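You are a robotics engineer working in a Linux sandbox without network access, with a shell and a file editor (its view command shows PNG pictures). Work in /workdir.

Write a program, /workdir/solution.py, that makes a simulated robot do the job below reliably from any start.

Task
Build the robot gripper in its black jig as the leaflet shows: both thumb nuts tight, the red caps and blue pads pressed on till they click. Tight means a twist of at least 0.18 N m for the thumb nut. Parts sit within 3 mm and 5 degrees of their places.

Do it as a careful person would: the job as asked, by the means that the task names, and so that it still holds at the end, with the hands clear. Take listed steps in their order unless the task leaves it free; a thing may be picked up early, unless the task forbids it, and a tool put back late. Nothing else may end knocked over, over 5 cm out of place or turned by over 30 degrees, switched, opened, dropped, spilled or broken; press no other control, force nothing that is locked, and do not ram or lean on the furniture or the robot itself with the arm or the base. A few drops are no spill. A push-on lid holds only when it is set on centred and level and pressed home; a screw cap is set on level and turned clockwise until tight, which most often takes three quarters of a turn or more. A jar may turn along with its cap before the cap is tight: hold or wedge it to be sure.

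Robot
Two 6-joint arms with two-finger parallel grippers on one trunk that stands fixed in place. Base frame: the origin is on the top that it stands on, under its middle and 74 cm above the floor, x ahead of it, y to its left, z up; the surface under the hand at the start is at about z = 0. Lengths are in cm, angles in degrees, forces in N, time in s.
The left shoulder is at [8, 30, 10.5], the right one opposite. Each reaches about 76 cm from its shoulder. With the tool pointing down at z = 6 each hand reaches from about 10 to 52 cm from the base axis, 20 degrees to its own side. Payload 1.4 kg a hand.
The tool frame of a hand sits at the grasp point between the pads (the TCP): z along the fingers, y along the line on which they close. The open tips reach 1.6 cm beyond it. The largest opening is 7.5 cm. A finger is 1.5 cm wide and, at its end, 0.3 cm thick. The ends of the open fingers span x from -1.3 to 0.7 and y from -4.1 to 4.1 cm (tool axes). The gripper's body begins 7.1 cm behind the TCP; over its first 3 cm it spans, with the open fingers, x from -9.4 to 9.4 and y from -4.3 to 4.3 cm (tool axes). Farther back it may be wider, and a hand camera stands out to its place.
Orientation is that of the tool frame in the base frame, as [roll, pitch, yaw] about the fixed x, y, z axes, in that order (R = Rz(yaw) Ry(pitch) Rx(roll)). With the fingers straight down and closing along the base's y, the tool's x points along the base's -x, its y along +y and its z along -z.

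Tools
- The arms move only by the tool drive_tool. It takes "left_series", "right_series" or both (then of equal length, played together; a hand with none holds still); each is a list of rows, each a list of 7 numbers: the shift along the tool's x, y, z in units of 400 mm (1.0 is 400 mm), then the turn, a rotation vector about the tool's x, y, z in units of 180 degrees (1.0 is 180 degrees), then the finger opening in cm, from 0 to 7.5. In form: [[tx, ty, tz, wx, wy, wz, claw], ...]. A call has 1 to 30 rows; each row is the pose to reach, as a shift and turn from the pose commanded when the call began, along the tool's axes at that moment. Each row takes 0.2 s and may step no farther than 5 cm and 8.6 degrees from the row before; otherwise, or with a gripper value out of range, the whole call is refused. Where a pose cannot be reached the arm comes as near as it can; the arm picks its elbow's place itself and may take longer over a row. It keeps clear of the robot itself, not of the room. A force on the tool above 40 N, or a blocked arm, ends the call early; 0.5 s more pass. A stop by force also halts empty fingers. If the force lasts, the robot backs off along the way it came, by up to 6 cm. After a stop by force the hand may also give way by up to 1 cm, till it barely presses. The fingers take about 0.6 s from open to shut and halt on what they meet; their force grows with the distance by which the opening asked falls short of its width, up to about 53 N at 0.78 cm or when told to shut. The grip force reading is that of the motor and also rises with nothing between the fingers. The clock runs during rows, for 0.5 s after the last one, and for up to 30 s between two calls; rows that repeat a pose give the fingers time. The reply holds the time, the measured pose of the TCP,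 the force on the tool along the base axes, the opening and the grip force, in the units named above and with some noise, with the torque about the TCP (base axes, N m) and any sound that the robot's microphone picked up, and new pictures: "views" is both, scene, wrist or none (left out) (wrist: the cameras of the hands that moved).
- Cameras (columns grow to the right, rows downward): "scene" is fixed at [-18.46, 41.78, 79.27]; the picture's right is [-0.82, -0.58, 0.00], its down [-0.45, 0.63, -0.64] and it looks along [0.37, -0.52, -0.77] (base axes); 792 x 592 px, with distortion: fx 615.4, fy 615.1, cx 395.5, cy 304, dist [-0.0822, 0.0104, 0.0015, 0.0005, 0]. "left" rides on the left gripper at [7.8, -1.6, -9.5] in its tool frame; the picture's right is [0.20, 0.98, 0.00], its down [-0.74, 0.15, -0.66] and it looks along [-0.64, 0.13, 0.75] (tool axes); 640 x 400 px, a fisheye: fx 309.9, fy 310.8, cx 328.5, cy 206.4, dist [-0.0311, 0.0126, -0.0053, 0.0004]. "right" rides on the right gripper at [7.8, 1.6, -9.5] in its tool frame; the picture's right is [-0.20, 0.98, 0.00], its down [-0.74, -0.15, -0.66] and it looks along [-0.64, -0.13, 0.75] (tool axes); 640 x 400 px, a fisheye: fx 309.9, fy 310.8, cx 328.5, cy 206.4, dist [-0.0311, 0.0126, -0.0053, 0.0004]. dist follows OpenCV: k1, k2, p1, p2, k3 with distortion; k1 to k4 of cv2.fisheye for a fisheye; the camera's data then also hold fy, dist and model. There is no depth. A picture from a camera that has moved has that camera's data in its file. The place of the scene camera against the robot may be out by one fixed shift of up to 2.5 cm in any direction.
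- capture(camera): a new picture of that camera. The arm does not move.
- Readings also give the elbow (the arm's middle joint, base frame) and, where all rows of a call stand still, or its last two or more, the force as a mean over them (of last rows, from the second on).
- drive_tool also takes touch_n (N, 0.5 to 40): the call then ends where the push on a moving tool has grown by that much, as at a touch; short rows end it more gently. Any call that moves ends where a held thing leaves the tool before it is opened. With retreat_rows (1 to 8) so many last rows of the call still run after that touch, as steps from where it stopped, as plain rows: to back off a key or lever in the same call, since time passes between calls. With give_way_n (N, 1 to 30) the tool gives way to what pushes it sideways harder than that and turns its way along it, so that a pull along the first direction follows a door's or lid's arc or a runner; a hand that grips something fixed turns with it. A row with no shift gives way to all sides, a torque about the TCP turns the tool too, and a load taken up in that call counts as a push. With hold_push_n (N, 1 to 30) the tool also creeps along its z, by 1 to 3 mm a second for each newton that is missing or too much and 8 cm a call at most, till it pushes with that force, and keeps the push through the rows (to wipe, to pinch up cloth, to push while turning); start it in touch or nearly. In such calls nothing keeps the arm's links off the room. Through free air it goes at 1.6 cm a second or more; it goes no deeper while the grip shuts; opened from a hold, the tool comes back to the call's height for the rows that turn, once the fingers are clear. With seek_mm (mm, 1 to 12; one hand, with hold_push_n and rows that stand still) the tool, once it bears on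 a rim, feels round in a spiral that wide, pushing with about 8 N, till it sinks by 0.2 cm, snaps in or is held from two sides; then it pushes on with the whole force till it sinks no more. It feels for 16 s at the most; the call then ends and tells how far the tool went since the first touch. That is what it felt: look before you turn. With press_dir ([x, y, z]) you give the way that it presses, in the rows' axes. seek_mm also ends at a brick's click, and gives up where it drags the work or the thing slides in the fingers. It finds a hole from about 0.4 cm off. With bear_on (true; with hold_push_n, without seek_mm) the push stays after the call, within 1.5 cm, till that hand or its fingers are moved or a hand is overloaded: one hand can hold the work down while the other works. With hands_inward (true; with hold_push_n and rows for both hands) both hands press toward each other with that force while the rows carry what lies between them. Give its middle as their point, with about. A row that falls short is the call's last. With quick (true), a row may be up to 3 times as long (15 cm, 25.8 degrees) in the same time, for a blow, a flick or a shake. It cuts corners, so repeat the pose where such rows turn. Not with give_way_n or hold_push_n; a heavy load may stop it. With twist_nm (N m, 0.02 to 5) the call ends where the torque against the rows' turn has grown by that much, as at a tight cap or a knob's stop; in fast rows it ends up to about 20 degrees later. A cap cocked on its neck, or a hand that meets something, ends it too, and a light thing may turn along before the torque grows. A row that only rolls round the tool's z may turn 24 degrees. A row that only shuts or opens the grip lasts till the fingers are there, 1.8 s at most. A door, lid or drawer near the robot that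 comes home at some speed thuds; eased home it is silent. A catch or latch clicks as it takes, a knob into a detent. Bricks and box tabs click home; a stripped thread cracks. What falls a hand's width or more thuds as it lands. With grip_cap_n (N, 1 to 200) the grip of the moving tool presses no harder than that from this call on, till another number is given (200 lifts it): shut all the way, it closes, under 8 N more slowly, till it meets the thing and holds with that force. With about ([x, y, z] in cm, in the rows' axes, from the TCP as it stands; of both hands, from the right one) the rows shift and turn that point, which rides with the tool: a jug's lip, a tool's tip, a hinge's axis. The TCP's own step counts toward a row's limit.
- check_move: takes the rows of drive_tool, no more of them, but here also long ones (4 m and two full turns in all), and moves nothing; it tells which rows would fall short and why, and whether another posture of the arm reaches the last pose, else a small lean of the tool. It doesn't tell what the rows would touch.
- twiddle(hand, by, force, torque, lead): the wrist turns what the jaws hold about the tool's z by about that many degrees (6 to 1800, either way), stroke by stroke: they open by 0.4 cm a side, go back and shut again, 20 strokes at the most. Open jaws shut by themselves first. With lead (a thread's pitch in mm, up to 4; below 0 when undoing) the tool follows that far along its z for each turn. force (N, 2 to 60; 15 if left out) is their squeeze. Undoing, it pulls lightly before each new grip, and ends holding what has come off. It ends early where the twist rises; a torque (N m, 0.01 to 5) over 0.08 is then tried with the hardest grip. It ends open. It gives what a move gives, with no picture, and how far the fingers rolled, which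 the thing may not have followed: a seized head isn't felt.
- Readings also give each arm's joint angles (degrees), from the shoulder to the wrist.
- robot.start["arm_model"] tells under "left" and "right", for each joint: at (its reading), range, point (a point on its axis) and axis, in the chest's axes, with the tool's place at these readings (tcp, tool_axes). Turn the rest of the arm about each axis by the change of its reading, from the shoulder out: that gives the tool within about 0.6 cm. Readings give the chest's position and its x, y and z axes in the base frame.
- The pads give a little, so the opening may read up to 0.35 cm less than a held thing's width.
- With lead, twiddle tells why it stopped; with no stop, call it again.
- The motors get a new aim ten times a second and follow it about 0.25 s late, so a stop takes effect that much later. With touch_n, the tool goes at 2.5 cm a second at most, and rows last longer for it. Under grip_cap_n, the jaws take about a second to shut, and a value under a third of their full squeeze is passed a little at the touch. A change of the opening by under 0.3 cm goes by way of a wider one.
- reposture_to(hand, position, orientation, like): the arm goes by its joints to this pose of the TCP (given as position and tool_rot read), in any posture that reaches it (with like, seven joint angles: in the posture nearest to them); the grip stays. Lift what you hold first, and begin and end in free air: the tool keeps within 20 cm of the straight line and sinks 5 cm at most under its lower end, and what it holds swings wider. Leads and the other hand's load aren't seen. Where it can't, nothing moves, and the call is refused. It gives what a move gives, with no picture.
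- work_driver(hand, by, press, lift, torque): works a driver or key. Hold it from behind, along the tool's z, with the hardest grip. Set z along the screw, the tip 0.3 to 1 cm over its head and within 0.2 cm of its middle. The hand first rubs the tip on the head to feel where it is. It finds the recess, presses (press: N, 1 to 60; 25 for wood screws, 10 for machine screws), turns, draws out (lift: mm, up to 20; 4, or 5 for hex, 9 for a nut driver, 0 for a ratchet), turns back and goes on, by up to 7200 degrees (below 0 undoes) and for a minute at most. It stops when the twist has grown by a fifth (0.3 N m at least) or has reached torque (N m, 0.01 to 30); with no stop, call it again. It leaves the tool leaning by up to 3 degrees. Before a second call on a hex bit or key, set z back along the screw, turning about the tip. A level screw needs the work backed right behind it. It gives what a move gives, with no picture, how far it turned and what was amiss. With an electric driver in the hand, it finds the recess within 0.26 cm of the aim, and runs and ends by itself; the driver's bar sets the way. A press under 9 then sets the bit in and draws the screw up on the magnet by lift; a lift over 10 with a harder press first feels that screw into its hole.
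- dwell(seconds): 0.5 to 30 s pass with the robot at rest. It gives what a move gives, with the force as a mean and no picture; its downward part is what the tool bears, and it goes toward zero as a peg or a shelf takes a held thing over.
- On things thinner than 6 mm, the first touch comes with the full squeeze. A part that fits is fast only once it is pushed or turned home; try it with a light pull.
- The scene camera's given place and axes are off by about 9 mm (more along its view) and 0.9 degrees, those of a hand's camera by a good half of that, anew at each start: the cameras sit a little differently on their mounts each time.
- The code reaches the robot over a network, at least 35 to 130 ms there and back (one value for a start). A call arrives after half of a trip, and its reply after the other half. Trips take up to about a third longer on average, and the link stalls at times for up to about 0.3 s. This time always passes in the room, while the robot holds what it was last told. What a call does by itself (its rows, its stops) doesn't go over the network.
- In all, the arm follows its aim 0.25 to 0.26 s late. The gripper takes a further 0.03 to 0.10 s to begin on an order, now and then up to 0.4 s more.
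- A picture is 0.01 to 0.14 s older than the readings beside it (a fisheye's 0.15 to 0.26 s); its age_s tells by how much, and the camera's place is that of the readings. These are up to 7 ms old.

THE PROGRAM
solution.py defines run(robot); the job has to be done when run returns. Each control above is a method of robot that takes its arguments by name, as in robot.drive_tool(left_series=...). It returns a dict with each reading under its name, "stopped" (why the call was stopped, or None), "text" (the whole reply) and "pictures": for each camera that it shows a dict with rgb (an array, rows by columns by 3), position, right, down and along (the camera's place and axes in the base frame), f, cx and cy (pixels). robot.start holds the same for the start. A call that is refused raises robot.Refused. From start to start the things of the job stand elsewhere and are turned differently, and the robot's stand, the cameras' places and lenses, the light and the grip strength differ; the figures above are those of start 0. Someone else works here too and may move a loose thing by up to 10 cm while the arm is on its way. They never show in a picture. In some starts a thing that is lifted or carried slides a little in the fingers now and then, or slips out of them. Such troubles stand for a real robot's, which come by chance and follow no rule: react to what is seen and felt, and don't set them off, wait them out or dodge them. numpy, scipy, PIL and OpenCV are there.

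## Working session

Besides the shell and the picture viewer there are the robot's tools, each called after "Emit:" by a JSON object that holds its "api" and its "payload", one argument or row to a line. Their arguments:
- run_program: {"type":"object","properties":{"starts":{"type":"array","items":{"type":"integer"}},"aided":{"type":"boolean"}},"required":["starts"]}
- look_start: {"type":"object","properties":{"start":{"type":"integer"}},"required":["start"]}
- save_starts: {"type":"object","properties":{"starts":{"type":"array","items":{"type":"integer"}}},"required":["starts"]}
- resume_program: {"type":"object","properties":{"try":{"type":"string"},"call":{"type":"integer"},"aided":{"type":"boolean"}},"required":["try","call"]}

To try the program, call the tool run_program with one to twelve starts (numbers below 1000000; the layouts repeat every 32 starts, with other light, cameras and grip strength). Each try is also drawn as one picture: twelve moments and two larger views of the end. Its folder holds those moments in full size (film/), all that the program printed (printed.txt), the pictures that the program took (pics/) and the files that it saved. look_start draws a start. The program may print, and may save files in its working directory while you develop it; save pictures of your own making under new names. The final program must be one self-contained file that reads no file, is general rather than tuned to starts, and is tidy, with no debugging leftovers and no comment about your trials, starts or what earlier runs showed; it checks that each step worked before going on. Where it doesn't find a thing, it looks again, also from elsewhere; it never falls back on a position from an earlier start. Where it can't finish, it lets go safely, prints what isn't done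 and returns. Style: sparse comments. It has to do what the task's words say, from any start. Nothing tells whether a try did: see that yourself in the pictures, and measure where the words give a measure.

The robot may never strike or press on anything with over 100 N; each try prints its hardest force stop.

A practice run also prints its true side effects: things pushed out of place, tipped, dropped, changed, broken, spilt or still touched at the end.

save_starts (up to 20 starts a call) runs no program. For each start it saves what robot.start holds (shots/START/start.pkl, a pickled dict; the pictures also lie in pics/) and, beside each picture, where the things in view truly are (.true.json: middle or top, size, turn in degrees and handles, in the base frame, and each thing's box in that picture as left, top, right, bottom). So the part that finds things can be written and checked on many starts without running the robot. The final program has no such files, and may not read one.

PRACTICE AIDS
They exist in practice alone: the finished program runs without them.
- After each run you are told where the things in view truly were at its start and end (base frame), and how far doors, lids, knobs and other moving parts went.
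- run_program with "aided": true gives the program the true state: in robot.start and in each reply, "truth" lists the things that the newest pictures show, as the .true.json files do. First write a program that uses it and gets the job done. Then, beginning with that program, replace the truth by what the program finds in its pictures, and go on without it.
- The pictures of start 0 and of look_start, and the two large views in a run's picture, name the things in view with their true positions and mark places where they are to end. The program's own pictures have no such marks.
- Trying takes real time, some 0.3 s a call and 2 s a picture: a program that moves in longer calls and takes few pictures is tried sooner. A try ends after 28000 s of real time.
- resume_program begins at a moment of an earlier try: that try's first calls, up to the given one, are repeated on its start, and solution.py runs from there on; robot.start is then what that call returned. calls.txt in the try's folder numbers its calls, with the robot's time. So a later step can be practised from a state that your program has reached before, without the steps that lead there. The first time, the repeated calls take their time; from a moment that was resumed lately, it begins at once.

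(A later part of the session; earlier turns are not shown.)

```bash
cd /workdir && cat src/e_calib.py src/f_arms.py
```

```text
# ---------------------------------------------------------------- calibration

JIG = shift(z=0.8)
MASSES = ((1, (0, 0, 13), 1.0), (2, (12, 0, 6), 0.9), (3, (2, 0, -5), 0.4), (5, (0, 0, -5), 1.05))
AXES = 2, 1, 1, 1, 0, 2


def twists(frames, axes, T):
    """How a turn of one degree about each of these axes moves T, in T's own frame."""
    a = np.array([f[:3, k] for f, k in zip(frames, axes)])
    arm = T[:3, 3] - np.array([f[:3, 3] for f in frames])
    return np.c_[rad(np.cross(a, arm)) @ T[:3, :3], a @ T[:3, :3]].T


def carried(A, B):
    """Turns a small move of frame A into the move of B, which rides on it (each in its own frame)."""
    return np.c_[np.r_[B[:3, :3].T @ A[:3, :3], np.zeros((3, 3))], twists([A] * 3, range(3), B)]


class Calibration:
    """Finds where the robot stands in the jig's frame, and for each arm what its readings leave out.

    An arm has 6 joint offsets, 3 sags, 6 plays, 6 numbers for its camera's mount and 5 for its foot.
    """

    MEAN = np.r_[np.zeros(6), 0.0, 0.0, 0.5, -0.1, [-0.04] * 5, np.zeros(11)]
    SIGMA = np.r_[2.5, 2, 2, 4, 3, 3, 0.3, 0.3, 0.5, [0.05] * 6, 0.6, 0.6, 0.6, 1, 1, 1, 0.5, 0.5, 0.5, 0.7, 0.7]
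    LOOSE = np.array([0.07, 0.05, 0.05, 0.1, 0.1, 0.1])

    def __init__(self):
        self.chains = Chain(1), Chain(-1)
        self.mean = np.r_[self.MEAN, self.MEAN, 0, 0, 0]
        self.prior = sure(*self.SIGMA, *self.SIGMA, 3, 3, 5)
        self.cov, self.sights = np.linalg.inv(self.prior), []
        self.adopt(self.mean.copy())

    def own(self, i):
        return self.x[26 * i:26 * i + 26]

    def adopt(self, x):
        self.x, self.stand = x, flat(*x[-3:])
        self.mounts = [camera_mount(1 - 2 * i) @ from_vec(self.own(i)[15:21]) for i in (0, 1)]
        bases = [shift(*chain.base[:2]) for chain in self.chains]
        self.feet = [self.stand @ b @ from_vec(np.r_[self.own(i)[21:], 0]) @ inv(b) for i, b in enumerate(bases)]

    def expect_jig(self, pose):
        """Start from this place of the jig in the robot's base frame."""
        stand = inv(flat(*pose[:2, 3], yaw_of(pose)))
        self.mean[-3:] = *stand[:2, 3], yaw_of(stand)
        self.adopt(np.r_[self.x[:-3], self.mean[-3:]])

    def terms(self, i, q, lash):
        frames = self.chains[i].frames(q)
        sag = np.zeros((6, 3))
        for link, centre, mass in MASSES:
            for j in range(1, min(link, 3) + 1):
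                lever = (apply(frames[link], centre) - frames[j][:3, 3]) @ frames[0][:3, 0]
                sag[j, j - 1] += 0.0981 * mass * lever
        return np.c_[np.eye(6), sag, np.diag(lash)]

    def error(self, i, q, lash):
        return self.terms(i, q, lash) @ self.own(i)[:15]

    def tool(self, i, q, lash):
        return self.feet[i] @ self.chains[i].fk(q + self.error(i, q, lash))

    def joints_for(self, i, tool, lash=np.zeros(6)):
        """The joint readings at which the tool truly has this pose."""
        true = self.chains[i].ik(inv(self.feet[i]) @ tool)
        return None if true is None else true - self.error(i, true - self.own(i)[:6], lash)

    def jacobians(self, i, q, terms, seen):
        """Where a thing seen from the camera lies, and how joints and parameters move it."""
        frames = self.feet[i] @ self.chains[i].frames(q + terms @ self.own(i)[:15])
        camera = frames[-1] @ self.mounts[i]
        place = camera @ seen
        by_joint = twists(frames[:6], AXES, place)
        by_foot = carried(self.feet[i] @ shift(*self.chains[i].base[:2]), place)[:, :5]
        J = np.zeros((6, len(self.x)))
        J[:, 26 * i:26 * i + 26] = np.c_[by_joint @ terms, carried(camera, place), by_foot]
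        J[:, -3:] = carried(shift(*self.stand[:3, 3]), place)[:, [0, 1, 5]]
        return place, (by_joint * self.LOOSE ** 2) @ by_joint.T, J

    def doubt(self, i, q, lash, seen):
        """Covariance of a thing's place in the camera's frame, as the arm's model gives it."""
        _, loose, J = self.jacobians(i, q, self.terms(i, q, lash), seen)
        return J @ self.cov @ J.T + loose + 1e-4 * np.eye(6)

    def learn(self, what, i, q, lash, fit):
        """`what` was seen: the jig, the hand's own jaws, or a thing lying on the table."""
        cov = np.linalg.inv(fit.info + 1e-3 * np.eye(6)) + np.diag([4e-4] * 3 + [4e-3] * 3)
        self.sights.append((what, i, q, self.terms(i, q, lash), fit.pose, cov))
        for _ in range(2 if len(self.sights) < 8 else 1):
            H = self.improve()
        if len(self.sights) >= 36:
            self.prior, self.mean, self.sights = H, self.x.copy(), []

    def improve(self):
        H, g = self.prior.copy(), self.prior @ (self.mean - self.x)
        for what, i, q, terms, seen, cov in self.sights:
            place, loose, J = self.jacobians(i, q, terms, seen)
            rows = slice(0, 6)
            if what == "jaws":
                J *= np.isin(np.arange(len(self.x)) - 26 * i, range(15, 21))
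                gap = to_vec(inv(self.mounts[i] @ seen))
            elif what == "jig":
                cov, gap = cov + loose, to_vec(inv(place) @ JIG)
            else:
                rows = slice(2, 5)
                cov, gap = 2 * cov + loose, to_vec(inv(place) @ flat(*place[:2, 3], yaw_of(place)))
            J, gap, cov = J[rows], gap[rows], cov[rows, rows]
            W = np.linalg.inv(cov) / (1 + gap @ np.linalg.solve(cov + J @ self.cov @ J.T, gap) / 25)
            H += J.T @ W @ J
            g += J.T @ W @ gap
        self.cov = np.linalg.inv(H)
        self.adopt(self.x + self.cov @ g)
        return H


# ---------------------------------------------------------------- the bench and the arms

TIP = 1.45     # how far the fingertips reach beyond the TCP
ALOFT = 6.6    # whatever travels stays this high over the table
OPEN = 7.5

# Balls round the arm: link, centre and radius. The first seven lie next to its foot.
LINK_BALLS = np.array([
    (0, 0, 0, -6, 4.2), (0, 1.5, 0, 0, 4.8), *((1, 0, 0, z, 3.8) for z in (6, 11, 16)), (1, 0, 0, 21, 4.8),
    (1, 0, 0, 26.4, 5.3), (2, 4, 0, 5, 5), *((2, x, 0, 6, 3.5) for x in (10, 15, 20)), (2, 24.5, 0, 6, 4.3),
    (3, 4, 0, -6, 4), (4, 0, 0, 0, 4), (6, -4.4, 0, -12, 3.8), (6, 8.5, -1.6, -10.3, 2.3), (6, 3, 0, -12.5, 2.5),
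    *((6, x, y, -7.6, 2.2) for x in (-9, -6, -3, -0.8) for y in (-2.4, 2.4))])
JAW_BALLS = np.array([*((x, 1.3, -5.8, 1.5) for x in (-9.3, -6.5, -3.5, -0.6)), (-4.3, 0.8, -4, 1.1),
                      (-2.2, 0.5, -2.2, 1.0), (-0.4, 0.7, -3, 1.2), (-0.4, 0.2, -0.6, 0.9), (0, 0.1, 0.8, 0.65)])
POLE_BALLS = np.array([(0, 0, 2, 5.3), (0, 0, 7, 4.3), *((-z / 3, 0, 7 + z, 3) for z in range(4, 60, 4))])
FOOT_PLATE = Shape().prism(rounded(-3.6, 3.6, -10, 10, 0), 0, 0.6, drawn=False).done()


class Trouble(Exception):
    """A step did not work out; it may be tried again."""


class Thing:
    def __init__(self, kind, pose, quality=0.0):
        self.kind, self.shape, self.pose, self.quality = kind, SHAPES[kind], pose, quality

    @property
    def centre(self):
        return apply(self.pose, self.shape.centre)


class Bench:
    """What stands where, in the jig's frame with z = 0 on the table."""

    FREE = np.array([(-50, -32), (50, 30)])     # where parts are looked for
    BOUNDS = (Shape().prism(rounded(55, 99, -99, 99, 0), -9, 99, drawn=False)
              .prism(rounded(-199, 99, 39, 99, 0), -9, 99, drawn=False)
              .prism(rounded(-199, -50.3, 13.7, 99, 0), -9, 8.2, drawn=False)
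              .prism(rounded(-199, -51.3, 16.5, 99, 0), -9, 12, drawn=False).done())

    def __init__(self):
        self.loose, self.built, self.emptied, self.last_seen = [], [], [], np.zeros(3)
        self.jig = Thing("jig", JIG)
        self.leaflet = Thing("leaflet", flat(-1, 17.5))
        self.leaflet.shape = leaflet_shape(29.0)    # kept wide until it has been seen

    def fill_rack(self, rack):
        """Takes a pin to stand in each slot that is not known to be empty."""
        slots = [rack.pose @ shift((k - 1.5) * PITCH, 0, 0.4) for k in range(4)]
        self.loose[:] = [t for t in self.loose if t.kind != "pin"]
        self.loose += [Thing("pin", s, 1.0) for s in slots if all(norm(s[:3, 3] - e) > 0.8 for e in self.emptied)]

    def distance(self, points):
        return np.minimum(self.BOUNDS.distance(points), self.leaflet.shape.distance(apply(inv(self.leaflet.pose), points)))

    def near(self, point, reach, but=()):
        return [t for t in self.loose + self.built if t not in but and norm(t.centre - point) < reach + t.shape.radius]


def gap_to(others, shape, pose):
    """How far a shape at this pose stays from the other things."""
    gaps = [9.0]
    for thing in others:
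        between = inv(thing.pose) @ pose
        gaps += [thing.shape.distance(apply(between, shape.p)).min(),
                 shape.distance(apply(inv(between), thing.shape.p)).min()]
    return min(gaps)


class Arm:
    """Moves one arm by true poses in the jig's frame."""

    def __init__(self, robot, index, cal, bench):
        self.robot, self.index, self.cal, self.bench = robot, index, cal, bench
        self.name, self.chain = ("left", "right")[index], cal.chains[index]
        self.other = self.held = None   # `held` is a Thing posed in the tool's frame
        self.opening, self.trim, self.lash, self.heard = OPEN, np.eye(4), np.zeros(6), ""
        self.q = self.rest = self.chain.ik(read_pose(robot.start, self.name))
        self.note(robot.start)

    def note(self, reply):
        self.reply, self.reading = reply, read_pose(reply, self.name)
        self.width = reply[self.name + "_grip_width"]
        q = self.chain.ik(self.reading)
        self.lash, self.q = np.clip(self.lash + (q - self.q) / 0.15, -1, 1), q

    @property
    def tool(self):
        return self.trim @ self.cal.tool(self.index, self.q, self.lash)

    @property
    def mount(self):
        return self.cal.mounts[self.index]

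    @property
    def foot(self):
        return apply(self.cal.feet[self.index], self.chain.base)

    @property
    def resting(self):
        return abs(self.q - self.rest).max() < 8

    def solve(self, tool, slack=2.5):
        q = self.cal.joints_for(self.index, inv(self.trim) @ tool, self.lash)
        return q if self.chain.slack(q) >= slack else None

    # -- keeping clear

    def balls(self, q, opening, held=None):
        frames = self.cal.feet[self.index] @ self.chain.frames(q + self.cal.own(self.index)[:6])
        f = frames[LINK_BALLS[:, 0].astype(int)]
        links = np.c_[np.einsum("nij,nj->ni", f[:, :3, :3], LINK_BALLS[:, 1:4] * (1, 1 - 2 * self.index, 1)) + f[:, :3, 3], LINK_BALLS[:, 4]]
        jaw = JAW_BALLS + (0, opening / 2, 0, 0)
        hand = [jaw, jaw * (1, -1, 1, 1)]
        if held:
            points = apply(held.pose, held.shape.points[::max(1, len(held.shape.points) // 24)])
            points[:, 2] += 0.25 * abs(points[:, 0])    # it may swing in the jaws
            hand.append(np.c_[points, np.full(len(points), 0.1)])
        hand = np.vstack(hand)
        return np.vstack([links, np.c_[apply(frames[-1], hand[:, :3]), hand[:, 3]]])

    def surroundings(self, other_q=None):
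        pole = np.c_[apply(self.cal.stand, POLE_BALLS[:, :3]), POLE_BALLS[:, 3]]
        return np.vstack([pole, self.other.balls(self.other.q if other_q is None else other_q, self.other.width)])

    def room(self, q, opening, held, around):
        """The arm's least distance from the room and the robot, and the height of its hand."""
        balls = self.balls(q, opening, held)
        own, hand, moving = balls[:7], balls[13:], balls[2:]
        gaps = [(self.bench.distance(moving[:, :3]) - moving[:, 3]).min()]
        gaps += [(cdist(a[:, :3], b[:, :3]) - a[:, 3:] - b[:, 3]).min() for a, b in ((moving, around), (hand, own))]
        return min(gaps), (hand[:, 2] - hand[:, 3]).min()

    def sees(self, q, points, picture):
        """How clearly, from 0 to 1, the hand's camera would show points of the table from these joints."""
        tool = self.cal.tool(self.index, q, self.lash)
        camera = tool @ self.mount
        eye, seen = camera[:3, 3], apply(inv(camera), points)
        ranges = norm(seen, axis=1)
        i = np.flatnonzero(picture.shows(picture.lens.project(seen), 8) & (ranges < 44) & (eye[2] > 0.4 * ranges))
        blockers = [(jaw_shape(round(self.width, 1)), tool, 0.3)] + [(FOOT_PLATE, self.cal.stand @ shift(6, y), 0.3) for y in (30, -30)]
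        blockers += [(t.shape, t.pose, 0.5) for t in (self.bench.leaflet, self.bench.jig, *self.bench.built)]
        blockers += [(self.held.shape, tool @ self.held.pose, 0.3)] if self.held else []
        for shape, pose, margin in blockers:
            i = i[~shape.hides(apply(inv(pose), eye), apply(inv(pose), points[i]), margin)]
        balls = np.vstack([self.surroundings(), self.balls(q, OPEN)[:7]])
        rays, centres = (points[i] - eye) / ranges[i, None], balls[:, :3] - eye
        ahead = rays @ centres.T
        along = np.clip(ahead, 0, ranges[i, None])
        i = i[((centres ** 2).sum(1) - 2 * along * ahead + along ** 2 > balls[:, 3] ** 2).all(1)]
        return np.isin(np.arange(len(points)), i) * np.clip(45 * eye[2] / ranges ** 2 - 0.2, 0.1, 0.93)

    def aloft(self, tool, opening, held, around, margin=0.8):
        """Joints that put the hand at travelling height over this pose, leaning it if need be."""
        out = tool[:3, 3] - self.foot
        across = np.array([out[1], -out[0], 0]) / np.hypot(*out[:2])
        for lean in (0, 6, 12, 18, 25, 33):
            T = shift(*tool[:3, 3]) @ from_vec(np.r_[0, 0, 0, lean * across]) @ shift(*-tool[:3, 3]) @ tool
            q = self.solve(T)
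            if q is not None:
                q = self.solve(shift(z=max(0, ALOFT + 0.6 - self.room(q, opening, held, around)[1])) @ T)
            if q is not None and self.room(q, opening, held, around)[0] >= margin:
                return q
        return None

    def ease(self, q, opening, around):
        """Small steps of the joints that take the arm away from whatever it is close to."""
        def comfort(q):
            room, height = self.room(q, opening, self.held, around)
            return min(room, 2.5) + min(height, ALOFT) - 9 * (self.chain.slack(q) < 2)
        way = [q]
        while len(way) < 9 and comfort(way[-1]) < 2.2 + ALOFT:
            q = max(way[-1] + 2.5 * np.vstack([np.eye(6), -np.eye(6)]), key=comfort)
            if comfort(q) < comfort(way[-1]) + 0.05:
                break
            way.append(q)
        return way

    def route(self, start, end, opening):
        """Joint waypoints from start to end that keep the arm clear and aloft."""
        around, rng = self.surroundings(), np.random.default_rng(0)
        (*leave, start), (*arrive, end) = (self.ease(q, opening, around) for q in (start, end))
        ends = np.array([self.room(q, opening, self.held, around) for q in (start, end)])
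        least = np.minimum(ends.min(0) - 0.2, (2.0, ALOFT))

        def clear(a, b):
            steps = rng.permutation(np.linspace(0, 1, int(abs(b - a) @ (1, 1, 1, 0.6, 0.5, 0.3) / 4) + 3)[1:])
            return all((self.room(a + t * (b - a), opening, self.held, around) >= least).all() for t in steps)

        if clear(start, end):
            return [*leave, start, end, *arrive[::-1]]
        for attempt in range(240):
            t = np.sort(rng.uniform(0, 1, (2, 6)), 0)[:1 + attempt % 2]
            scatter = rng.normal(size=6) * (3, 6, 6, 6, 2, 4) * (1 + attempt / 30) - (0, min(4 + attempt / 3, 30), 0, 0, 0, 0)
            vias = np.clip(start + t * (end - start) + scatter, self.chain.low + (3, 3, 30, 3, 3, 3), self.chain.high - 3)
            way = [start, *vias, end]
            if all(clear(a, b) for a, b in zip(way, way[1:])):
                return [*leave, *way, *arrive[::-1]]
        raise Trouble("no clear way for the %s arm" % self.name)

    # -- moving

    def drive(self, poses, opening=None, look=False, **how):
        """Plays poses, given as the readings would have them; returns why it stopped early, if it did."""
        self.opening = self.opening if opening is None else float(np.clip(opening, 0, OPEN))
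        poses, origin = list(poses) + [poses[-1]] * 2 * look, self.reading
        while poses:
            part, poses = poses[:30], poses[30:]
            rows = [[*map(float, to_vec(inv(origin) @ T) / (40, 40, 40, 180, 180, 180)), self.opening] for T in part]
            views = "wrist" if look and not poses else "none"
            try:
                reply = self.robot.drive_tool(**{self.name + "_series": rows}, views=views, **how)
            except self.robot.Refused as refusal:
                raise Trouble(str(refusal))
            self.note(reply)
            self.other.note(reply)
            self.heard += "".join(line for line in reply["text"].splitlines() if line.startswith("heard"))
            origin, stop = part[-1], reply["stopped"] or "out of reach" * ("out of reach" in reply["text"])
            if stop: print("\n   [stop %s]" % stop[:110], end="")  #DBG
            if self.held and self.width < self.held.width - 0.45:
                kind, self.held, self.bench.last_seen = self.held.kind, None, self.tool[:3, 3] * (1, 1, 0)
                print("\n   [LOST", self.bench.last_seen, self.tool[2, 3], self.width, self.heard, end="]")  #DBG
                raise Trouble("the %s slipped out of the hand" % kind)
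            if stop:
                return stop
        return None

    def play(self, way, speed=4.0, **how):
        """Goes through joint waypoints at `speed` cm a row, easing in and out."""
        dense = [self.q]
        for q in way:
            dense += list(np.linspace(dense[-1], q, int(abs(q - dense[-1]).max() / 3) + 2)[1:])
        poses = [self.chain.fk(q) for q in dense]
        steps = np.array([to_vec(inv(a) @ b) for a, b in zip(poses, poses[1:])])
        clock = np.r_[0, np.cumsum(np.maximum(norm(steps[:, :3], axis=1) / speed, norm(steps[:, 3:], axis=1) / 7.2) + 1e-9)]
        rows = int(np.ceil(clock[-1])) + (clock[-1] > 1.5)
        pace = np.ones(rows)
        pace[[0, -1]] = 0.5 if rows > 2 else 1
        ticks = np.cumsum(pace) / pace.sum() * clock[-1]
        path = np.array([np.interp(ticks, clock, column) for column in np.transpose(dense)]).T
        stop = self.drive([self.chain.fk(q) for q in path], **how)
        for q in [] if stop else dense:
            self.lash = np.where(abs(path[-1] - q) > 0.8, np.sign(path[-1] - q), self.lash)
        return stop

    def line(self, start, end):
        step = to_vec(inv(start) @ end)
        way = [self.solve(start @ from_vec(t * step), 0.5) for t in np.linspace(0, 1, int(norm(step[:3])) + 2)[1:]]
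        if any(q is None for q in way):
            raise Trouble("out of the %s arm's reach" % self.name)
        return way

    def move(self, tool, speed=1.5, **how):
        return self.play(self.line(self.tool, tool), speed, **how)

    def settle(self, tool, within=0.05, tries=6):
        """Nudges the soft arm until it stands at this pose; height matters least."""
        for _ in range(tries):
            now = self.tool
            off, askew = now[:3, 3] - tool[:3, 3], norm(to_vec(inv(tool) @ now)[3:])
            if norm(off[:2]) < within and abs(off[2]) < 0.15 and askew < 10 * within:
                return True
            self.move(tool)
        return False

    def creep(self, tool, heights=(1.0, 0.7, 0.45, 0.25, 0.1)):
        """Comes down to just over this pose in steps, so that the joints' friction keeps to one side."""
        for attempt in range(3):
            for height in heights:
                off = self.tool[:2, 3] - tool[:2, 3]
                self.move(shift(*off * (norm(off) < 0.04), height) @ tool)
            print(" creep", self.tool[:3, 3] - tool[:3, 3], end="")  #DBG
            if norm(self.tool[:2, 3] - tool[:2, 3]) < 0.07 + 0.02 * attempt:
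                return

    def press(self, force, rows=5, **how):
        """Sinks straight down until it bears on something with this force."""
        return self.drive([self.reading] * rows, hold_push_n=force, press_dir=[*map(float, -self.tool[2, :3])], **how)

    def rise(self, height, **how):
        return self.drive([shift(z=height * t) @ self.reading for t in np.linspace(0, 1, int(abs(height)) + 2)[1:]], **how)

    def grip(self, opening, **how):
        return self.drive([self.reading] * 2, opening, **how)

    def travel(self, tool, opening=None, look=False):
        """Rises, goes round whatever is in the way and comes down to this pose."""
        self.trim = np.eye(4)
        width = self.width if self.held or opening is None else max(self.width, opening)
        around, last = self.surroundings(), self.solve(tool, 0.5)
        up, over = self.aloft(self.tool, width, self.held, around, -9), self.aloft(tool, width, self.held, around, 0)
        if last is None:
            raise Trouble("out of the %s arm's reach" % self.name)
        up, over = self.q if up is None else up, last if over is None else over
        stop = self.play([*self.route(up, over, width), last], opening=opening, look=look)
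        if stop:
            raise Trouble(stop)
```

```bash
cd /workdir && cat src/g_find.py src/h_scout.py src/i_grasp.py
```

```text
# ---------------------------------------------------------------- looking

def lock_on(picture, shape, poses, reach, blockers=(), every=2):
    """The best of these poses once each has been slid over the picture, and its score."""
    best = 0.0, poses[0]
    for pose in poses:
        trace = Trace(picture, shape, pose, blockers, every)
        if len(trace.p) > 4:
            step, score = trace.slide(reach)
            if score > best[0]:
                best = score, panned(picture, pose, trace.uv.mean(0), step)
    return best


def spot_jig(picture, slop):
    """The jig's pose in the robot's base frame, from a camera whose axes are off by up to `slop` degrees."""
    cell, shape = 0.6, SHAPES["jig"]
    xy = np.stack(np.meshgrid(np.arange(-35, 85, cell), np.arange(-70, 70, cell)), -1)
    points = apply(inv(picture.given), np.dstack([xy, np.full(xy.shape[:2], JIG[2, 3])]))
    uv = picture.lens.project(points)
    shown = picture.shows(uv) & (points[..., 2] > 1)
    light = sample(cv2.GaussianBlur(picture.colour[..., 0], (0, 0), 1), uv)
    dark = (np.clip((0.5 - light / np.percentile(light[shown], 70)) / 0.15, -1, 1) * shown).astype(np.float32)
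    patch, scores = np.stack(np.meshgrid(*[np.arange(-28, 29) * cell] * 2), -1), []
    for yaw in range(0, 180, 6):
        outside = (abs(patch @ turn(2, yaw)[:2, :2]) - (9.5, 10.7)).max(-1)
        plate, ring = outside < 0, (outside > 0.3) & (outside < 2.5)
        scores.append(cv2.filter2D(dark, -1, plate / plate.sum() - ring / ring.sum(), borderType=cv2.BORDER_CONSTANT))
    scores = np.array(scores)
    peaks = np.argwhere((scores == ndimage.maximum_filter(scores, (5, 9, 9), mode="wrap")) & (scores > 0.5))
    best = 0.0, None
    for k, row, column in sorted(peaks, key=lambda i: -scores[tuple(i)])[:6]:
        for flip in (0, 180):
            pose = inv(picture.given) @ flat(*xy[row, column], 6 * k + flip) @ JIG
            tries = [pose @ flat(0, 0, a, z) for a in np.arange(-3 - slop, 4 + slop, 3) for z in np.arange(-slop, slop + 1, 3) / 2]
            pose = lock_on(picture, shape, tries, 12 + 4 * slop, every=3)[1]
            fit = Fit(picture, shape, pose, sure(2, 2, 1.5, 1 + slop, 1 + slop, 5), reaches=(5 + slop, 5, 3, 2))
            score = fit.support * fit.seen / fit.trace.whole
            if score > best[0]:
                best = score, picture.given @ fit.pose
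    return best


# A part's colour against the table's, as log(red / green) and log(blue / green).
TINTS = {"table": (0, 0), "grey": (-0.04, 0.15), "cap": (1.0, -0.04), "link": (0.6, -0.9), "nut": (0.17, -0.65),
         "pad": (-0.95, 0.55), "cover": (-0.48, 0.53)}
# Each kind's tint, its area from above and the turn after which it looks the same.
LOOKS = {"palm": ("grey", 62, 360), "left finger": ("grey", 18, 360), "right finger": ("grey", 18, 360),
         "rack": ("grey", 52, 180), "cover": ("cover", 56, 360), "link": ("link", 11.5, 180),
         "pad": ("pad", 4.5, 180), "nut": ("nut", 5, 0), "cap": ("cap", 1.8, 0)}
CELL = 0.25


def on_table(pose):
    return flat(*pose[:2, 3], yaw_of(pose))


def find_leaflet(picture, camera, blockers=()):
    """The leaflet's best-fitting place behind the jig."""
    shape, back, best = SHAPES["leaflet"], inv(camera), Thing("leaflet", np.eye(4))
    steps = np.stack(np.meshgrid(np.arange(-5, 5, 0.35), np.arange(-4, 4, 0.35), [0.0]), -1).reshape(-1, 1, 3)
    for x in (-6, 4):
        for yaw in np.arange(-6, 7, 1.5):
            pose = flat(x, 19, yaw)
            trace = Trace(picture, shape, back @ pose, blockers, 3)
            if trace.weight.sum() < 0.3 * trace.whole:
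                break
            scores = trace.scores(picture.lens.project(apply(back, apply(pose, trace.p) + steps)))
            if scores.max() > best.quality:
                best = Thing("leaflet", shift(*steps[scores.argmax(), 0]) @ pose, scores.max())
    return best


class View:
    """A hand camera's picture, with the arm's state when it was taken."""

    def __init__(self, arm):
        self.arm, self.cal, self.bench = arm, arm.cal, arm.bench
        self.picture = Picture(arm.reply["pictures"][arm.name])
        self.state, self.jaws = (arm.index, arm.q, arm.lash), jaw_shape(round(arm.width, 1))

    @property
    def camera(self):
        return self.cal.tool(*self.state) @ self.arm.mount

    def blockers(self, things=(), margin=0.12):
        back, held = inv(self.camera), self.arm.held
        found = [(self.jaws, inv(self.arm.mount), 0.15)] + [(t.shape, back @ t.pose, margin) for t in things]
        return found + ([(held.shape, inv(self.arm.mount) @ held.pose, 0.2)] if held else [])

    def prior(self, seen, *sigmas):
        return np.linalg.inv(self.cal.doubt(*self.state, seen) + np.diag(np.square(sigmas)))

    def learn_jaws(self):
        pose = inv(self.arm.mount)
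        tries = [pose @ flat(0, 0, a) @ shift(-0.64 * d, 0, 0.75 * d) for a in (-2, 0, 2) for d in (-1, -0.5, 0, 0.5, 1)]
        start = lock_on(self.picture, self.jaws, tries, 45)[1]
        fit = Fit(self.picture, self.jaws, start, sure(0.6, 0.6, 0.6, 2, 2, 2), reaches=(12, 6, 3, 2), mean=pose)
        if fit.support > 0.6:
            self.cal.learn("jaws", *self.state, fit)
        return fit.support > 0.6

    def learn_jig(self):
        shape, pose = SHAPES["jig"], inv(self.camera) @ JIG
        blockers, start = self.blockers(self.bench.built, 0.3), pose
        spread = np.sqrt(np.diag(self.cal.doubt(*self.state, pose)))
        if spread[:2].max() > 0.2:
            yaws, lifts = np.arange(-int(spread[5]), int(spread[5]) + 1) * 2.5, np.arange(-int(spread[2] * 2), int(spread[2] * 2) + 1)
            start = lock_on(self.picture, shape, [pose @ flat(0, 0, a, z) for a in yaws for z in lifts], 60, blockers, 3)[1]
        reaches = (12, 8, 5, 3) if spread[:2].max() > 0.2 else (6, 3)
        fit = Fit(self.picture, shape, start, self.prior(pose, *[0.1] * 6) / 4, blockers, reaches, pose)
        if fit.support < 0.68 or fit.seen < 90:
            return None
        self.cal.learn("jig", *self.state, fit)
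        return fit

    def table_map(self):
        """The table from above: each cell's place, and its tint's number or -1 where it is not seen."""
        (x0, y0), (x1, y1) = self.bench.FREE
        cells = np.stack(np.meshgrid(np.arange(x0, x1, CELL), np.arange(y0, y1, CELL), [0.7]), -1)[:, :, 0]
        coarse = cells[2::4, 2::4]
        shown = self.arm.sees(self.state[1], coarse.reshape(-1, 3), self.picture).reshape(coarse.shape[:2])
        shown = np.kron(shown, np.ones((4, 4))) > 0
        tints = np.full(shown.shape, -1)
        if shown.sum() > 1000:
            rgb = sample(cv2.GaussianBlur(self.picture.rgb, (0, 0), 1.0), self.picture.lens.project(apply(inv(self.camera), cells[shown])))
            logs = np.log(rgb + np.float32(8))
            chroma = logs[:, ::2] - logs[:, 1:2]
            chroma -= np.median(chroma[(logs[:, 1] > np.percentile(logs[:, 1], 80) - 0.7) & (chroma[:, 1] < np.percentile(chroma[:, 1], 70))], 0)
            tints[shown] = cdist(chroma * (1, 0.7), np.array(list(TINTS.values())) * (1, 0.7)).argmin(1)
        return cells, tints

    def fit_loose(self, kind, pose, others=(), reaches=(5, 3, 2)):
        """A part refined from about this pose on the table, or None."""
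        shape, seen = SHAPES[kind], inv(self.camera) @ pose
        prior = self.prior(seen, 1, 1, 0.03, 0.2, 0.2, 12 if LOOKS[kind][2] else 0.1)
        fit = Fit(self.picture, shape, seen, prior, self.blockers(others), reaches)
        if fit.support < 0.55 or fit.seen < 0.35 * fit.trace.whole:
            return None
        share = min(1.0, fit.seen / Trace(self.picture, shape, fit.pose).weight.sum(), 1.6 * fit.seen / fit.trace.whole)
        thing = Thing(kind, on_table(self.camera @ fit.pose), fit.support * share ** 0.5 - norm(fit.pose[:3, 3]) / 200)
        thing.fit = fit
        return thing

    def search(self, kind, spot, axis=None):
        """The best fit of this kind of part near a spot on the table, at any turn or along an axis."""
        shape, back, period = SHAPES[kind], inv(self.camera), LOOKS[kind][2]
        yaws = np.arange(0, period or 1, 8.0 if shape.radius > 3 else 15.0)
        if axis is not None:
            yaws = [a + axis + b for a in range(0, period, 180) for b in np.arange(-16, 17, 4)]
        reach = int(np.clip((0.5 + shape.radius / 3) * self.picture.lens.f[0] / norm(apply(back, spot)), 5, 45))
        blockers, tries = self.blockers(), []
        for yaw in yaws:
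            pose = flat(*spot[:2], yaw) @ shift(*-shape.points[:, :2].mean(0))
            trace = Trace(self.picture, shape, back @ pose, blockers, 2 if shape.radius > 3 else 1)
            if trace.weight.sum() > 0.25 * trace.whole:
                step, score = trace.slide(reach)
                centre = apply(pose, shape.centre)
                ray = self.camera[:3, :3] @ self.picture.lens.rays(self.picture.lens.project(apply(back, centre)) + step)
                moved = self.camera[:3, 3] + ray * (centre[2] - self.camera[2, 3]) / ray[2]
                tries.append((score, shift(*moved - centre) @ pose))
        fits = [self.fit_loose(kind, pose) for _, pose in sorted(tries, key=lambda t: -t[0])[:4]]
        return max(filter(None, fits), key=lambda t: t.quality, default=None)

    def blobs(self, cells, tints):
        """Patches that are not table: the kinds each may be, its middle, and its axis if it has one."""
        for number, tint in list(enumerate(TINTS))[1:]:
            mask = cv2.morphologyEx(np.uint8(tints == number), cv2.MORPH_CLOSE, np.ones((3, 3)))
            mask = cv2.morphologyEx(mask, cv2.MORPH_OPEN, np.ones((3, 3)))
            labels, count = ndimage.label(cv2.dilate(mask, np.ones((3, 3))))
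            for label in range(1, count + 1):
                points = cells[(labels == label) & (mask > 0)]
                kinds = [kind for kind, (t, area, _) in LOOKS.items() if t == tint and 0.35 < len(points) * CELL ** 2 / area < 2 + 3 / area ** 0.5]
                if kinds:
                    sizes, axes = np.linalg.eigh(np.cov(points[:, :2].T))
                    yield kinds, points.mean(0), deg(np.arctan2(axes[1, 1], axes[0, 1])) if sizes[1] > 3.5 * sizes[0] else None

    def find_parts(self):
        """Brings the list of loose parts up to date with this picture."""
        cells, tints = self.table_map()
        loose = self.bench.loose
        for thing in list(loose):
            under = tints[norm(cells[..., :2] - apply(thing.pose, thing.shape.points.mean(0))[:2], axis=-1) < 1.6]
            if thing.kind in LOOKS and (under == 0).all():
                loose.remove(thing)
        for kinds, spot, axis in self.blobs(cells, tints):
            best = max((t for t in loose if t.kind in kinds and norm(t.centre - spot) < 1 + t.shape.radius / 3),
                       key=lambda t: t.quality, default=None)
            if best and best.quality > 0.75 - norm(spot - self.camera[:3, 3]) / 200:
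                best = self.fit_loose(best.kind, best.pose)
            else:
                best = None
            if best is None:
                found = [self.search(kind, spot, {"link": axis and axis + 90, "rack": axis, "cover": axis}.get(kind)) for kind in kinds]
                best = max(filter(None, found), key=lambda t: t.quality, default=None)
            if best and best.quality > 0.4:
                self.note(best)

    def note(self, thing, surely=False):
        """Enters a part in the list, unless a better sighting claims its place and is not belied here."""
        rivals = [t for t in self.bench.loose if t.kind in LOOKS and norm(t.centre - thing.centre) < 9
                  and (norm(t.centre - thing.centre) < 1 or gap_to([t], thing.shape, thing.pose) < -0.2)]
        if thing.fit.support > 0.7 and thing.fit.seen > 80 and thing.quality > 0.55:
            self.cal.learn(thing.kind, *self.state, thing.fit)
        for rival in () if surely else rivals:
            if rival.quality > thing.quality and (thing.quality < 0.55 or self.fit_loose(rival.kind, rival.pose)):
                return
        self.bench.loose[:] = [t for t in self.bench.loose if t not in rivals] + [thing]
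        if thing.kind == "rack" and (surely or thing.quality > 0.5):
            self.bench.fill_rack(thing)


# ---------------------------------------------------------------- getting to know the bench

FOLDED = -20, 100, 80


class Scout:
    """Finds the jig, calibrates the arms on it and keeps track of the loose parts."""

    def __init__(self, robot):
        self.robot, self.cal, self.bench = robot, Calibration(), Bench()
        self.arms = [Arm(robot, i, self.cal, self.bench) for i in (0, 1)]
        self.arms[0].other, self.arms[1].other = self.arms[::-1]
        self.rng = np.random.default_rng(1)

    def find_jig(self):
        """Looks with the scene camera, then with the hands drawn in, sweeping them round."""
        pictures = [Picture(self.robot.start["pictures"]["scene"])]
        for swing in (0, 25, 50, -25, None):
            for picture in pictures:
                score, pose = spot_jig(picture, 6 * picture.lens.fisheye)
                if score > 0.42:
                    self.cal.expect_jig(pose)
                    return self.note_leaflet(find_leaflet(picture, JIG @ inv(pose) @ picture.given))
            if swing is None:
                raise Trouble("the jig is nowhere to be seen")
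            pictures = []
            for arm in self.arms:
                side = np.sign(arm.chain.base[1])
                arm.play([np.array([arm.rest[0] - side * swing, *FOLDED, 0, -40 * side])], look=True)
                pictures.append(View(arm).picture)
            pictures.insert(0, Picture(self.robot.capture(camera="scene")["pictures"]["scene"]))

    def viewpoints(self, arm, targets, distances, count, floor=ALOFT, pitches=(-35, 25)):
        """Clear tool poses whose camera looks at one of the targets."""
        found, around = [], arm.surroundings()
        sight = arm.mount[:3, :3] @ (0, -0.24, 0.97)
        for _ in range(40 * count):
            tool = tool_pose((0, 0, 0), self.rng.uniform(-180, 180), self.rng.uniform(*pitches), self.rng.uniform(-14, 14))
            target = targets[self.rng.integers(len(targets))]
            tool[:3, 3] = target - tool[:3, :3] @ (arm.mount[:3, 3] + sight * self.rng.uniform(*distances))
            q = arm.solve(tool, 6) if tool[2, 3] > floor else None
            if q is not None and (arm.room(q, OPEN, None, around) >= np.array([4, floor])).all():
                found.append((tool, q))
                if len(found) == count:
                    break
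        return found

    def choose_rest(self, arm):
        """A folded posture, as far from the parts and the other arm as the room allows."""
        around, best = arm.surroundings(), -np.inf
        for azimuth in np.arange(arm.chain.low[0] + 8, arm.chain.high[0] - 7, 12):
            q = np.array([azimuth, *FOLDED, 0, 0]) - self.cal.own(arm.index)[:6]
            hand = self.cal.tool(arm.index, q, 0 * q)[:2, 3]
            score = min(norm(hand), 45) + min(norm(hand - arm.other.foot[:2]), 65) - 0.08 * abs(azimuth)
            if arm.room(q, OPEN, None, around)[0] > 4 and score > best:
                best, arm.rest = score, q

    def park(self, arm):
        if not arm.resting:
            arm.travel(self.cal.tool(arm.index, arm.rest, arm.lash))

    def calibrate(self, arm):
        arm.drive([arm.reading] * 2, OPEN, look=True)
        knows_jaws, learnt, visited, views = View(arm).learn_jaws(), 0, [arm.q], []
        targets = np.c_[self.rng.uniform(-4, 4, (30, 2)), np.zeros(30)]
        for attempt in range(14):
            floor = (10.5, 9, 8, ALOFT + 0.5)[min(learnt, 3)]
            options = (self.viewpoints(arm, targets, (19, 32), 16, floor)
                       or self.viewpoints(arm, targets, (25, 48), 16, floor, (-10, 40)))
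            if not options or learnt == 9:
                break
            novelty = [norm((np.array(visited) - q) * (1, 1, 1, 1, 2, 0.5), axis=1).min() - 0.1 * abs(q - arm.q).max()
                       for _, q in options]
            view = self.look(arm, options[int(np.argmax(novelty))][0])
            if view:
                visited.append(arm.q)
                knows_jaws = view.learn_jaws() if not knows_jaws or learnt in (2, 6) else True
                learnt += view.learn_jig() is not None
                if learnt > 2:
                    self.take_in(view)
                    views.append(view)
        return views

    def look(self, arm, tool):
        try:
            arm.travel(tool, OPEN, look=True)
        except Trouble:
            return None
        return View(arm)

    def take_in(self, view):
        if self.bench.leaflet.quality < 0.5:
            self.note_leaflet(find_leaflet(view.picture, view.camera, view.blockers()))
        view.find_parts()

    def note_leaflet(self, leaflet):
        if leaflet.quality > max(0.38, self.bench.leaflet.quality):
            self.bench.leaflet = leaflet

    def table_cells(self):
        (x0, y0), (x1, y1) = self.bench.FREE
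        cells = np.stack(np.meshgrid(np.arange(x0 + 2, x1, 3), np.arange(y0 + 2, y1, 3), [0.7]), -1).reshape(-1, 3)
        robot = np.array([self.cal.stand[:3, 3], *(arm.foot for arm in self.arms)])
        return cells[(self.bench.distance(cells) > 0.8) & (cdist(cells[:, :2], robot[:, :2]).min(1) > 6)
                     & (self.bench.jig.shape.distance(cells - (0, 0, 1)) > 0.5)]

    def survey(self, arm, cells, weights, done, most=10):
        """Looks at the table's cells, the weightiest first, until `done`."""
        for _ in range(most):
            urge = weights.copy()
            for thing in self.bench.loose:
                urge[norm(cells - thing.centre, axis=1) < 3] *= 1 + 30 * (thing.quality <= 0.52)
            within = urge * (norm(cells - arm.foot, axis=1) < 78)
            if done() or within.sum() < 0.1:
                return
            targets = cells[self.rng.choice(len(cells), 40, p=within / within.sum())]
            options = self.viewpoints(arm, targets, (20, 38), 30, pitches=(-35, 35))
            sights = [arm.sees(q, cells, self.lens_picture) for _, q in options]
            gains = [urge @ s / (1 + abs(q - arm.q).max() / 400) for s, (_, q) in zip(sights, options)]
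            if not options or max(gains) < 0.04 * urge.sum():
                return
            k = int(np.argmax(gains))
            view = self.look(arm, options[k][0])
            weights *= 1 - sights[k] * (1 if view else 0.5)
            if view:
                self.take_in(view)

    def missing(self, wanted):
        return [kind for kind in set(wanted) if wanted.count(kind) > sum(t.kind == kind and t.quality > 0.52 for t in self.bench.loose)]

    def get_ready(self, wanted):
        self.find_jig()
        self.lens_picture = Picture(self.robot.start["pictures"]["left"])
        far, near = sorted(self.arms, key=lambda arm: -norm(arm.foot[:2]))
        self.choose_rest(far)
        self.choose_rest(near)
        cells = self.table_cells()
        weights = np.ones(len(cells))
        for arm in (far, near):
            self.park(arm.other)
            for view in self.calibrate(arm):
                weights *= 1 - 0.8 * arm.sees(view.state[1], cells, view.picture)
            self.survey(arm, cells, weights, lambda: not self.missing(wanted), 8)


# ---------------------------------------------------------------- choosing grasps

def grips(xs, ys, yaw, width, tips):
    """Spots at which a part is held, the hand's yaw there (None for any), its width, the fingertips' height."""
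    return [((x, y), yaw, width, tips) for x in xs for y in ys]


GRIPS = {"palm": grips((2.3, -2.3, 3.1, -3.1), [0], 0, 4.97, 0.7), "pin": grips([0], [0], None, 0.8, 2.0),
         "left finger": grips([0], (2.5, 3.2), 90, 1.6, 0.3), "right finger": grips([0], (2.5, 3.2), 90, 1.6, 0.3),
         "link": grips([0], (0, 1.3, -1.3), 90, 1.56, 0.15), "cover": grips((0, 2.5, -2.5), [0], 0, 4.97, 0.15),
         "nut": grips([0], [0], None, 2.52, 0.7), "pad": grips([0], [0], 90, 1.5, 0.7), "cap": grips([0], [0], None, 1.47, 0.3)}
# Grips that are only good for getting a part out of a tight spot.
SPARE_GRIPS = {"palm": grips((4.4, -4.4), [0], 0, 4.97, 0.5), "cover": grips((4.4, -4.4), [0], 0, 4.97, 0.15),
               "link": grips([0], (2.6, -2.6), 90, 1.56, 0.15), "pad": grips([0], [0], 0, 3.0, 0.7),
               "left finger": grips([0], [0], None, 0.8, 1.8) + grips([-3.105], [-1.2], None, 0.8, 1.8) + grips([0], [6], 90, 0.5, 0.8),
               "right finger": grips([0], [0], None, 0.8, 1.8) + grips([3.105], [-1.2], None, 0.8, 1.8) + grips([0], [6], 90, 0.5, 0.8)}
HOVER = 3.5


class Grasp:
    """The tool's pose in a part's frame as it takes the part, and once the shut jaws have squared the part up."""

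    def __init__(self, kind, spot, yaw, width, tips, pitch, roll=0, skew=0):
        self.kind, self.width, self.tips, self.pitch, self.roll, self.skew = kind, width, tips, pitch, roll, skew
        self.wide = (width + 1.3) / np.cos(rad(skew)) + 2 * abs(np.tan(rad(skew))) + abs(np.tan(rad(roll)))
        self.free = width + 0.9
        pinch = tips + 0.35 * np.cos(rad(pitch)) + 0.6 * abs(np.sin(rad(pitch)))
        self.square = tool_pose((*spot, pinch), yaw, pitch) @ shift(z=0.35 - TIP)
        self.tool = tool_pose((*spot, pinch + self.wide / 2 * abs(np.sin(rad(roll)))), yaw + skew, pitch, roll) @ shift(z=0.35 - TIP)
        self.cost = (abs(pitch) / 10 + (abs(pitch) > 20) + abs(roll) / 5 + abs(skew) / 8
                     + 0.3 * abs(norm(spot) - norm(GRIPS[kind][0][0])))

    @lru_cache(None)
    def fits(self):
        return self.wide <= OPEN and gap_to([Thing(self.kind, np.eye(4))], jaw_shape(round(self.wide, 1)), self.tool) > 0.1


@lru_cache(None)
def grasps(kind, rough=False):
    found = []
    for spot, yaw, width, tips in GRIPS[kind] + SPARE_GRIPS.get(kind, []) * rough:
        yaws = [yaw, yaw + 180] if yaw is not None else range(0, 360, 20) if "finger" in kind else [0]
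        pitches = (0, -8, 8, -15, 15, 22, 30) + (-22, 37) * rough
        rolls = (0, -10, 10, -20, 20) if rough and width < 4 and kind != "pin" else [0]
        skews = (0, -18, 18, -33, 33) if rough and yaw is not None else [0]
        found += [Grasp(kind, spot, a, width, tips, *lean) for a in yaws for lean in product(pitches, rolls, skews)]
    return sorted(found, key=lambda g: g.cost)


def twins(kind, pose):
    """The poses in which a part looks the same as at this one."""
    step = 15 if GRIPS[kind][0][1] is None else LOOKS[kind][2]
    return [pose @ turn(2, a) for a in range(0, 360, step)]


def backed(tool, height, upright):
    """The tool raised by this height, straight up or back along its fingers."""
    return shift(z=height) @ tool if upright else tool @ shift(z=height / tool[2, 2])


def strain(arm, tool, opening, but=(), rise=HOVER, upright=True, least=1.2):
    """How awkward it is for the arm to come down to this pose; None if it cannot."""
    q = arm.solve(tool, 2.5)
    above = None if q is None else arm.solve(backed(tool, rise, upright), 2.5)
    if above is None:
        return None
    around, balls = arm.surroundings(arm.other.rest), arm.balls(q, opening)[12:25]
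    room = min(arm.room(joints, opening, None, around)[0] for joints in (q, above))
    room = min(room, 0.8 + (balls[:, 2] - balls[:, 3]).min())
    others = arm.bench.near(tool[:3, 3], 14, but) + [arm.bench.jig]
    for thing in others if room >= least else ():
        room = min(room, 1 + (thing.shape.distance(apply(inv(thing.pose), balls[:, :3])) - balls[:, 3]).min())
    gap = room >= least and gap_to(others, jaw_shape(round(opening, 1)), tool)
    if not gap >= 0.08:
        return None
    return 8 / min(arm.chain.slack(q), arm.chain.slack(above)) + 3 / min(room, 4) + 0.15 / min(gap, 0.8) + abs(q[4]) / 30


def easiest(options):
    return min((o for o in options if o[0] is not None), key=lambda o: o[0], default=None)


def to_take(arm, grasp, pose, but=(), least=1.2):
    """The least strain with which this grasp takes the part at this pose, and the part's twin for it."""
    best = easiest((strain(arm, twin @ grasp.tool, grasp.wide, but, HOVER, grasp.kind == "pin", least), twin)
                   for twin in twins(grasp.kind, pose))
    return best if best and grasp.fits() else None


def to_leave(arm, grasp, pose, rise=HOVER):
    return easiest((strain(arm, twin @ grasp.square, grasp.free, (), rise), twin) for twin in twins(grasp.kind, pose))
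```

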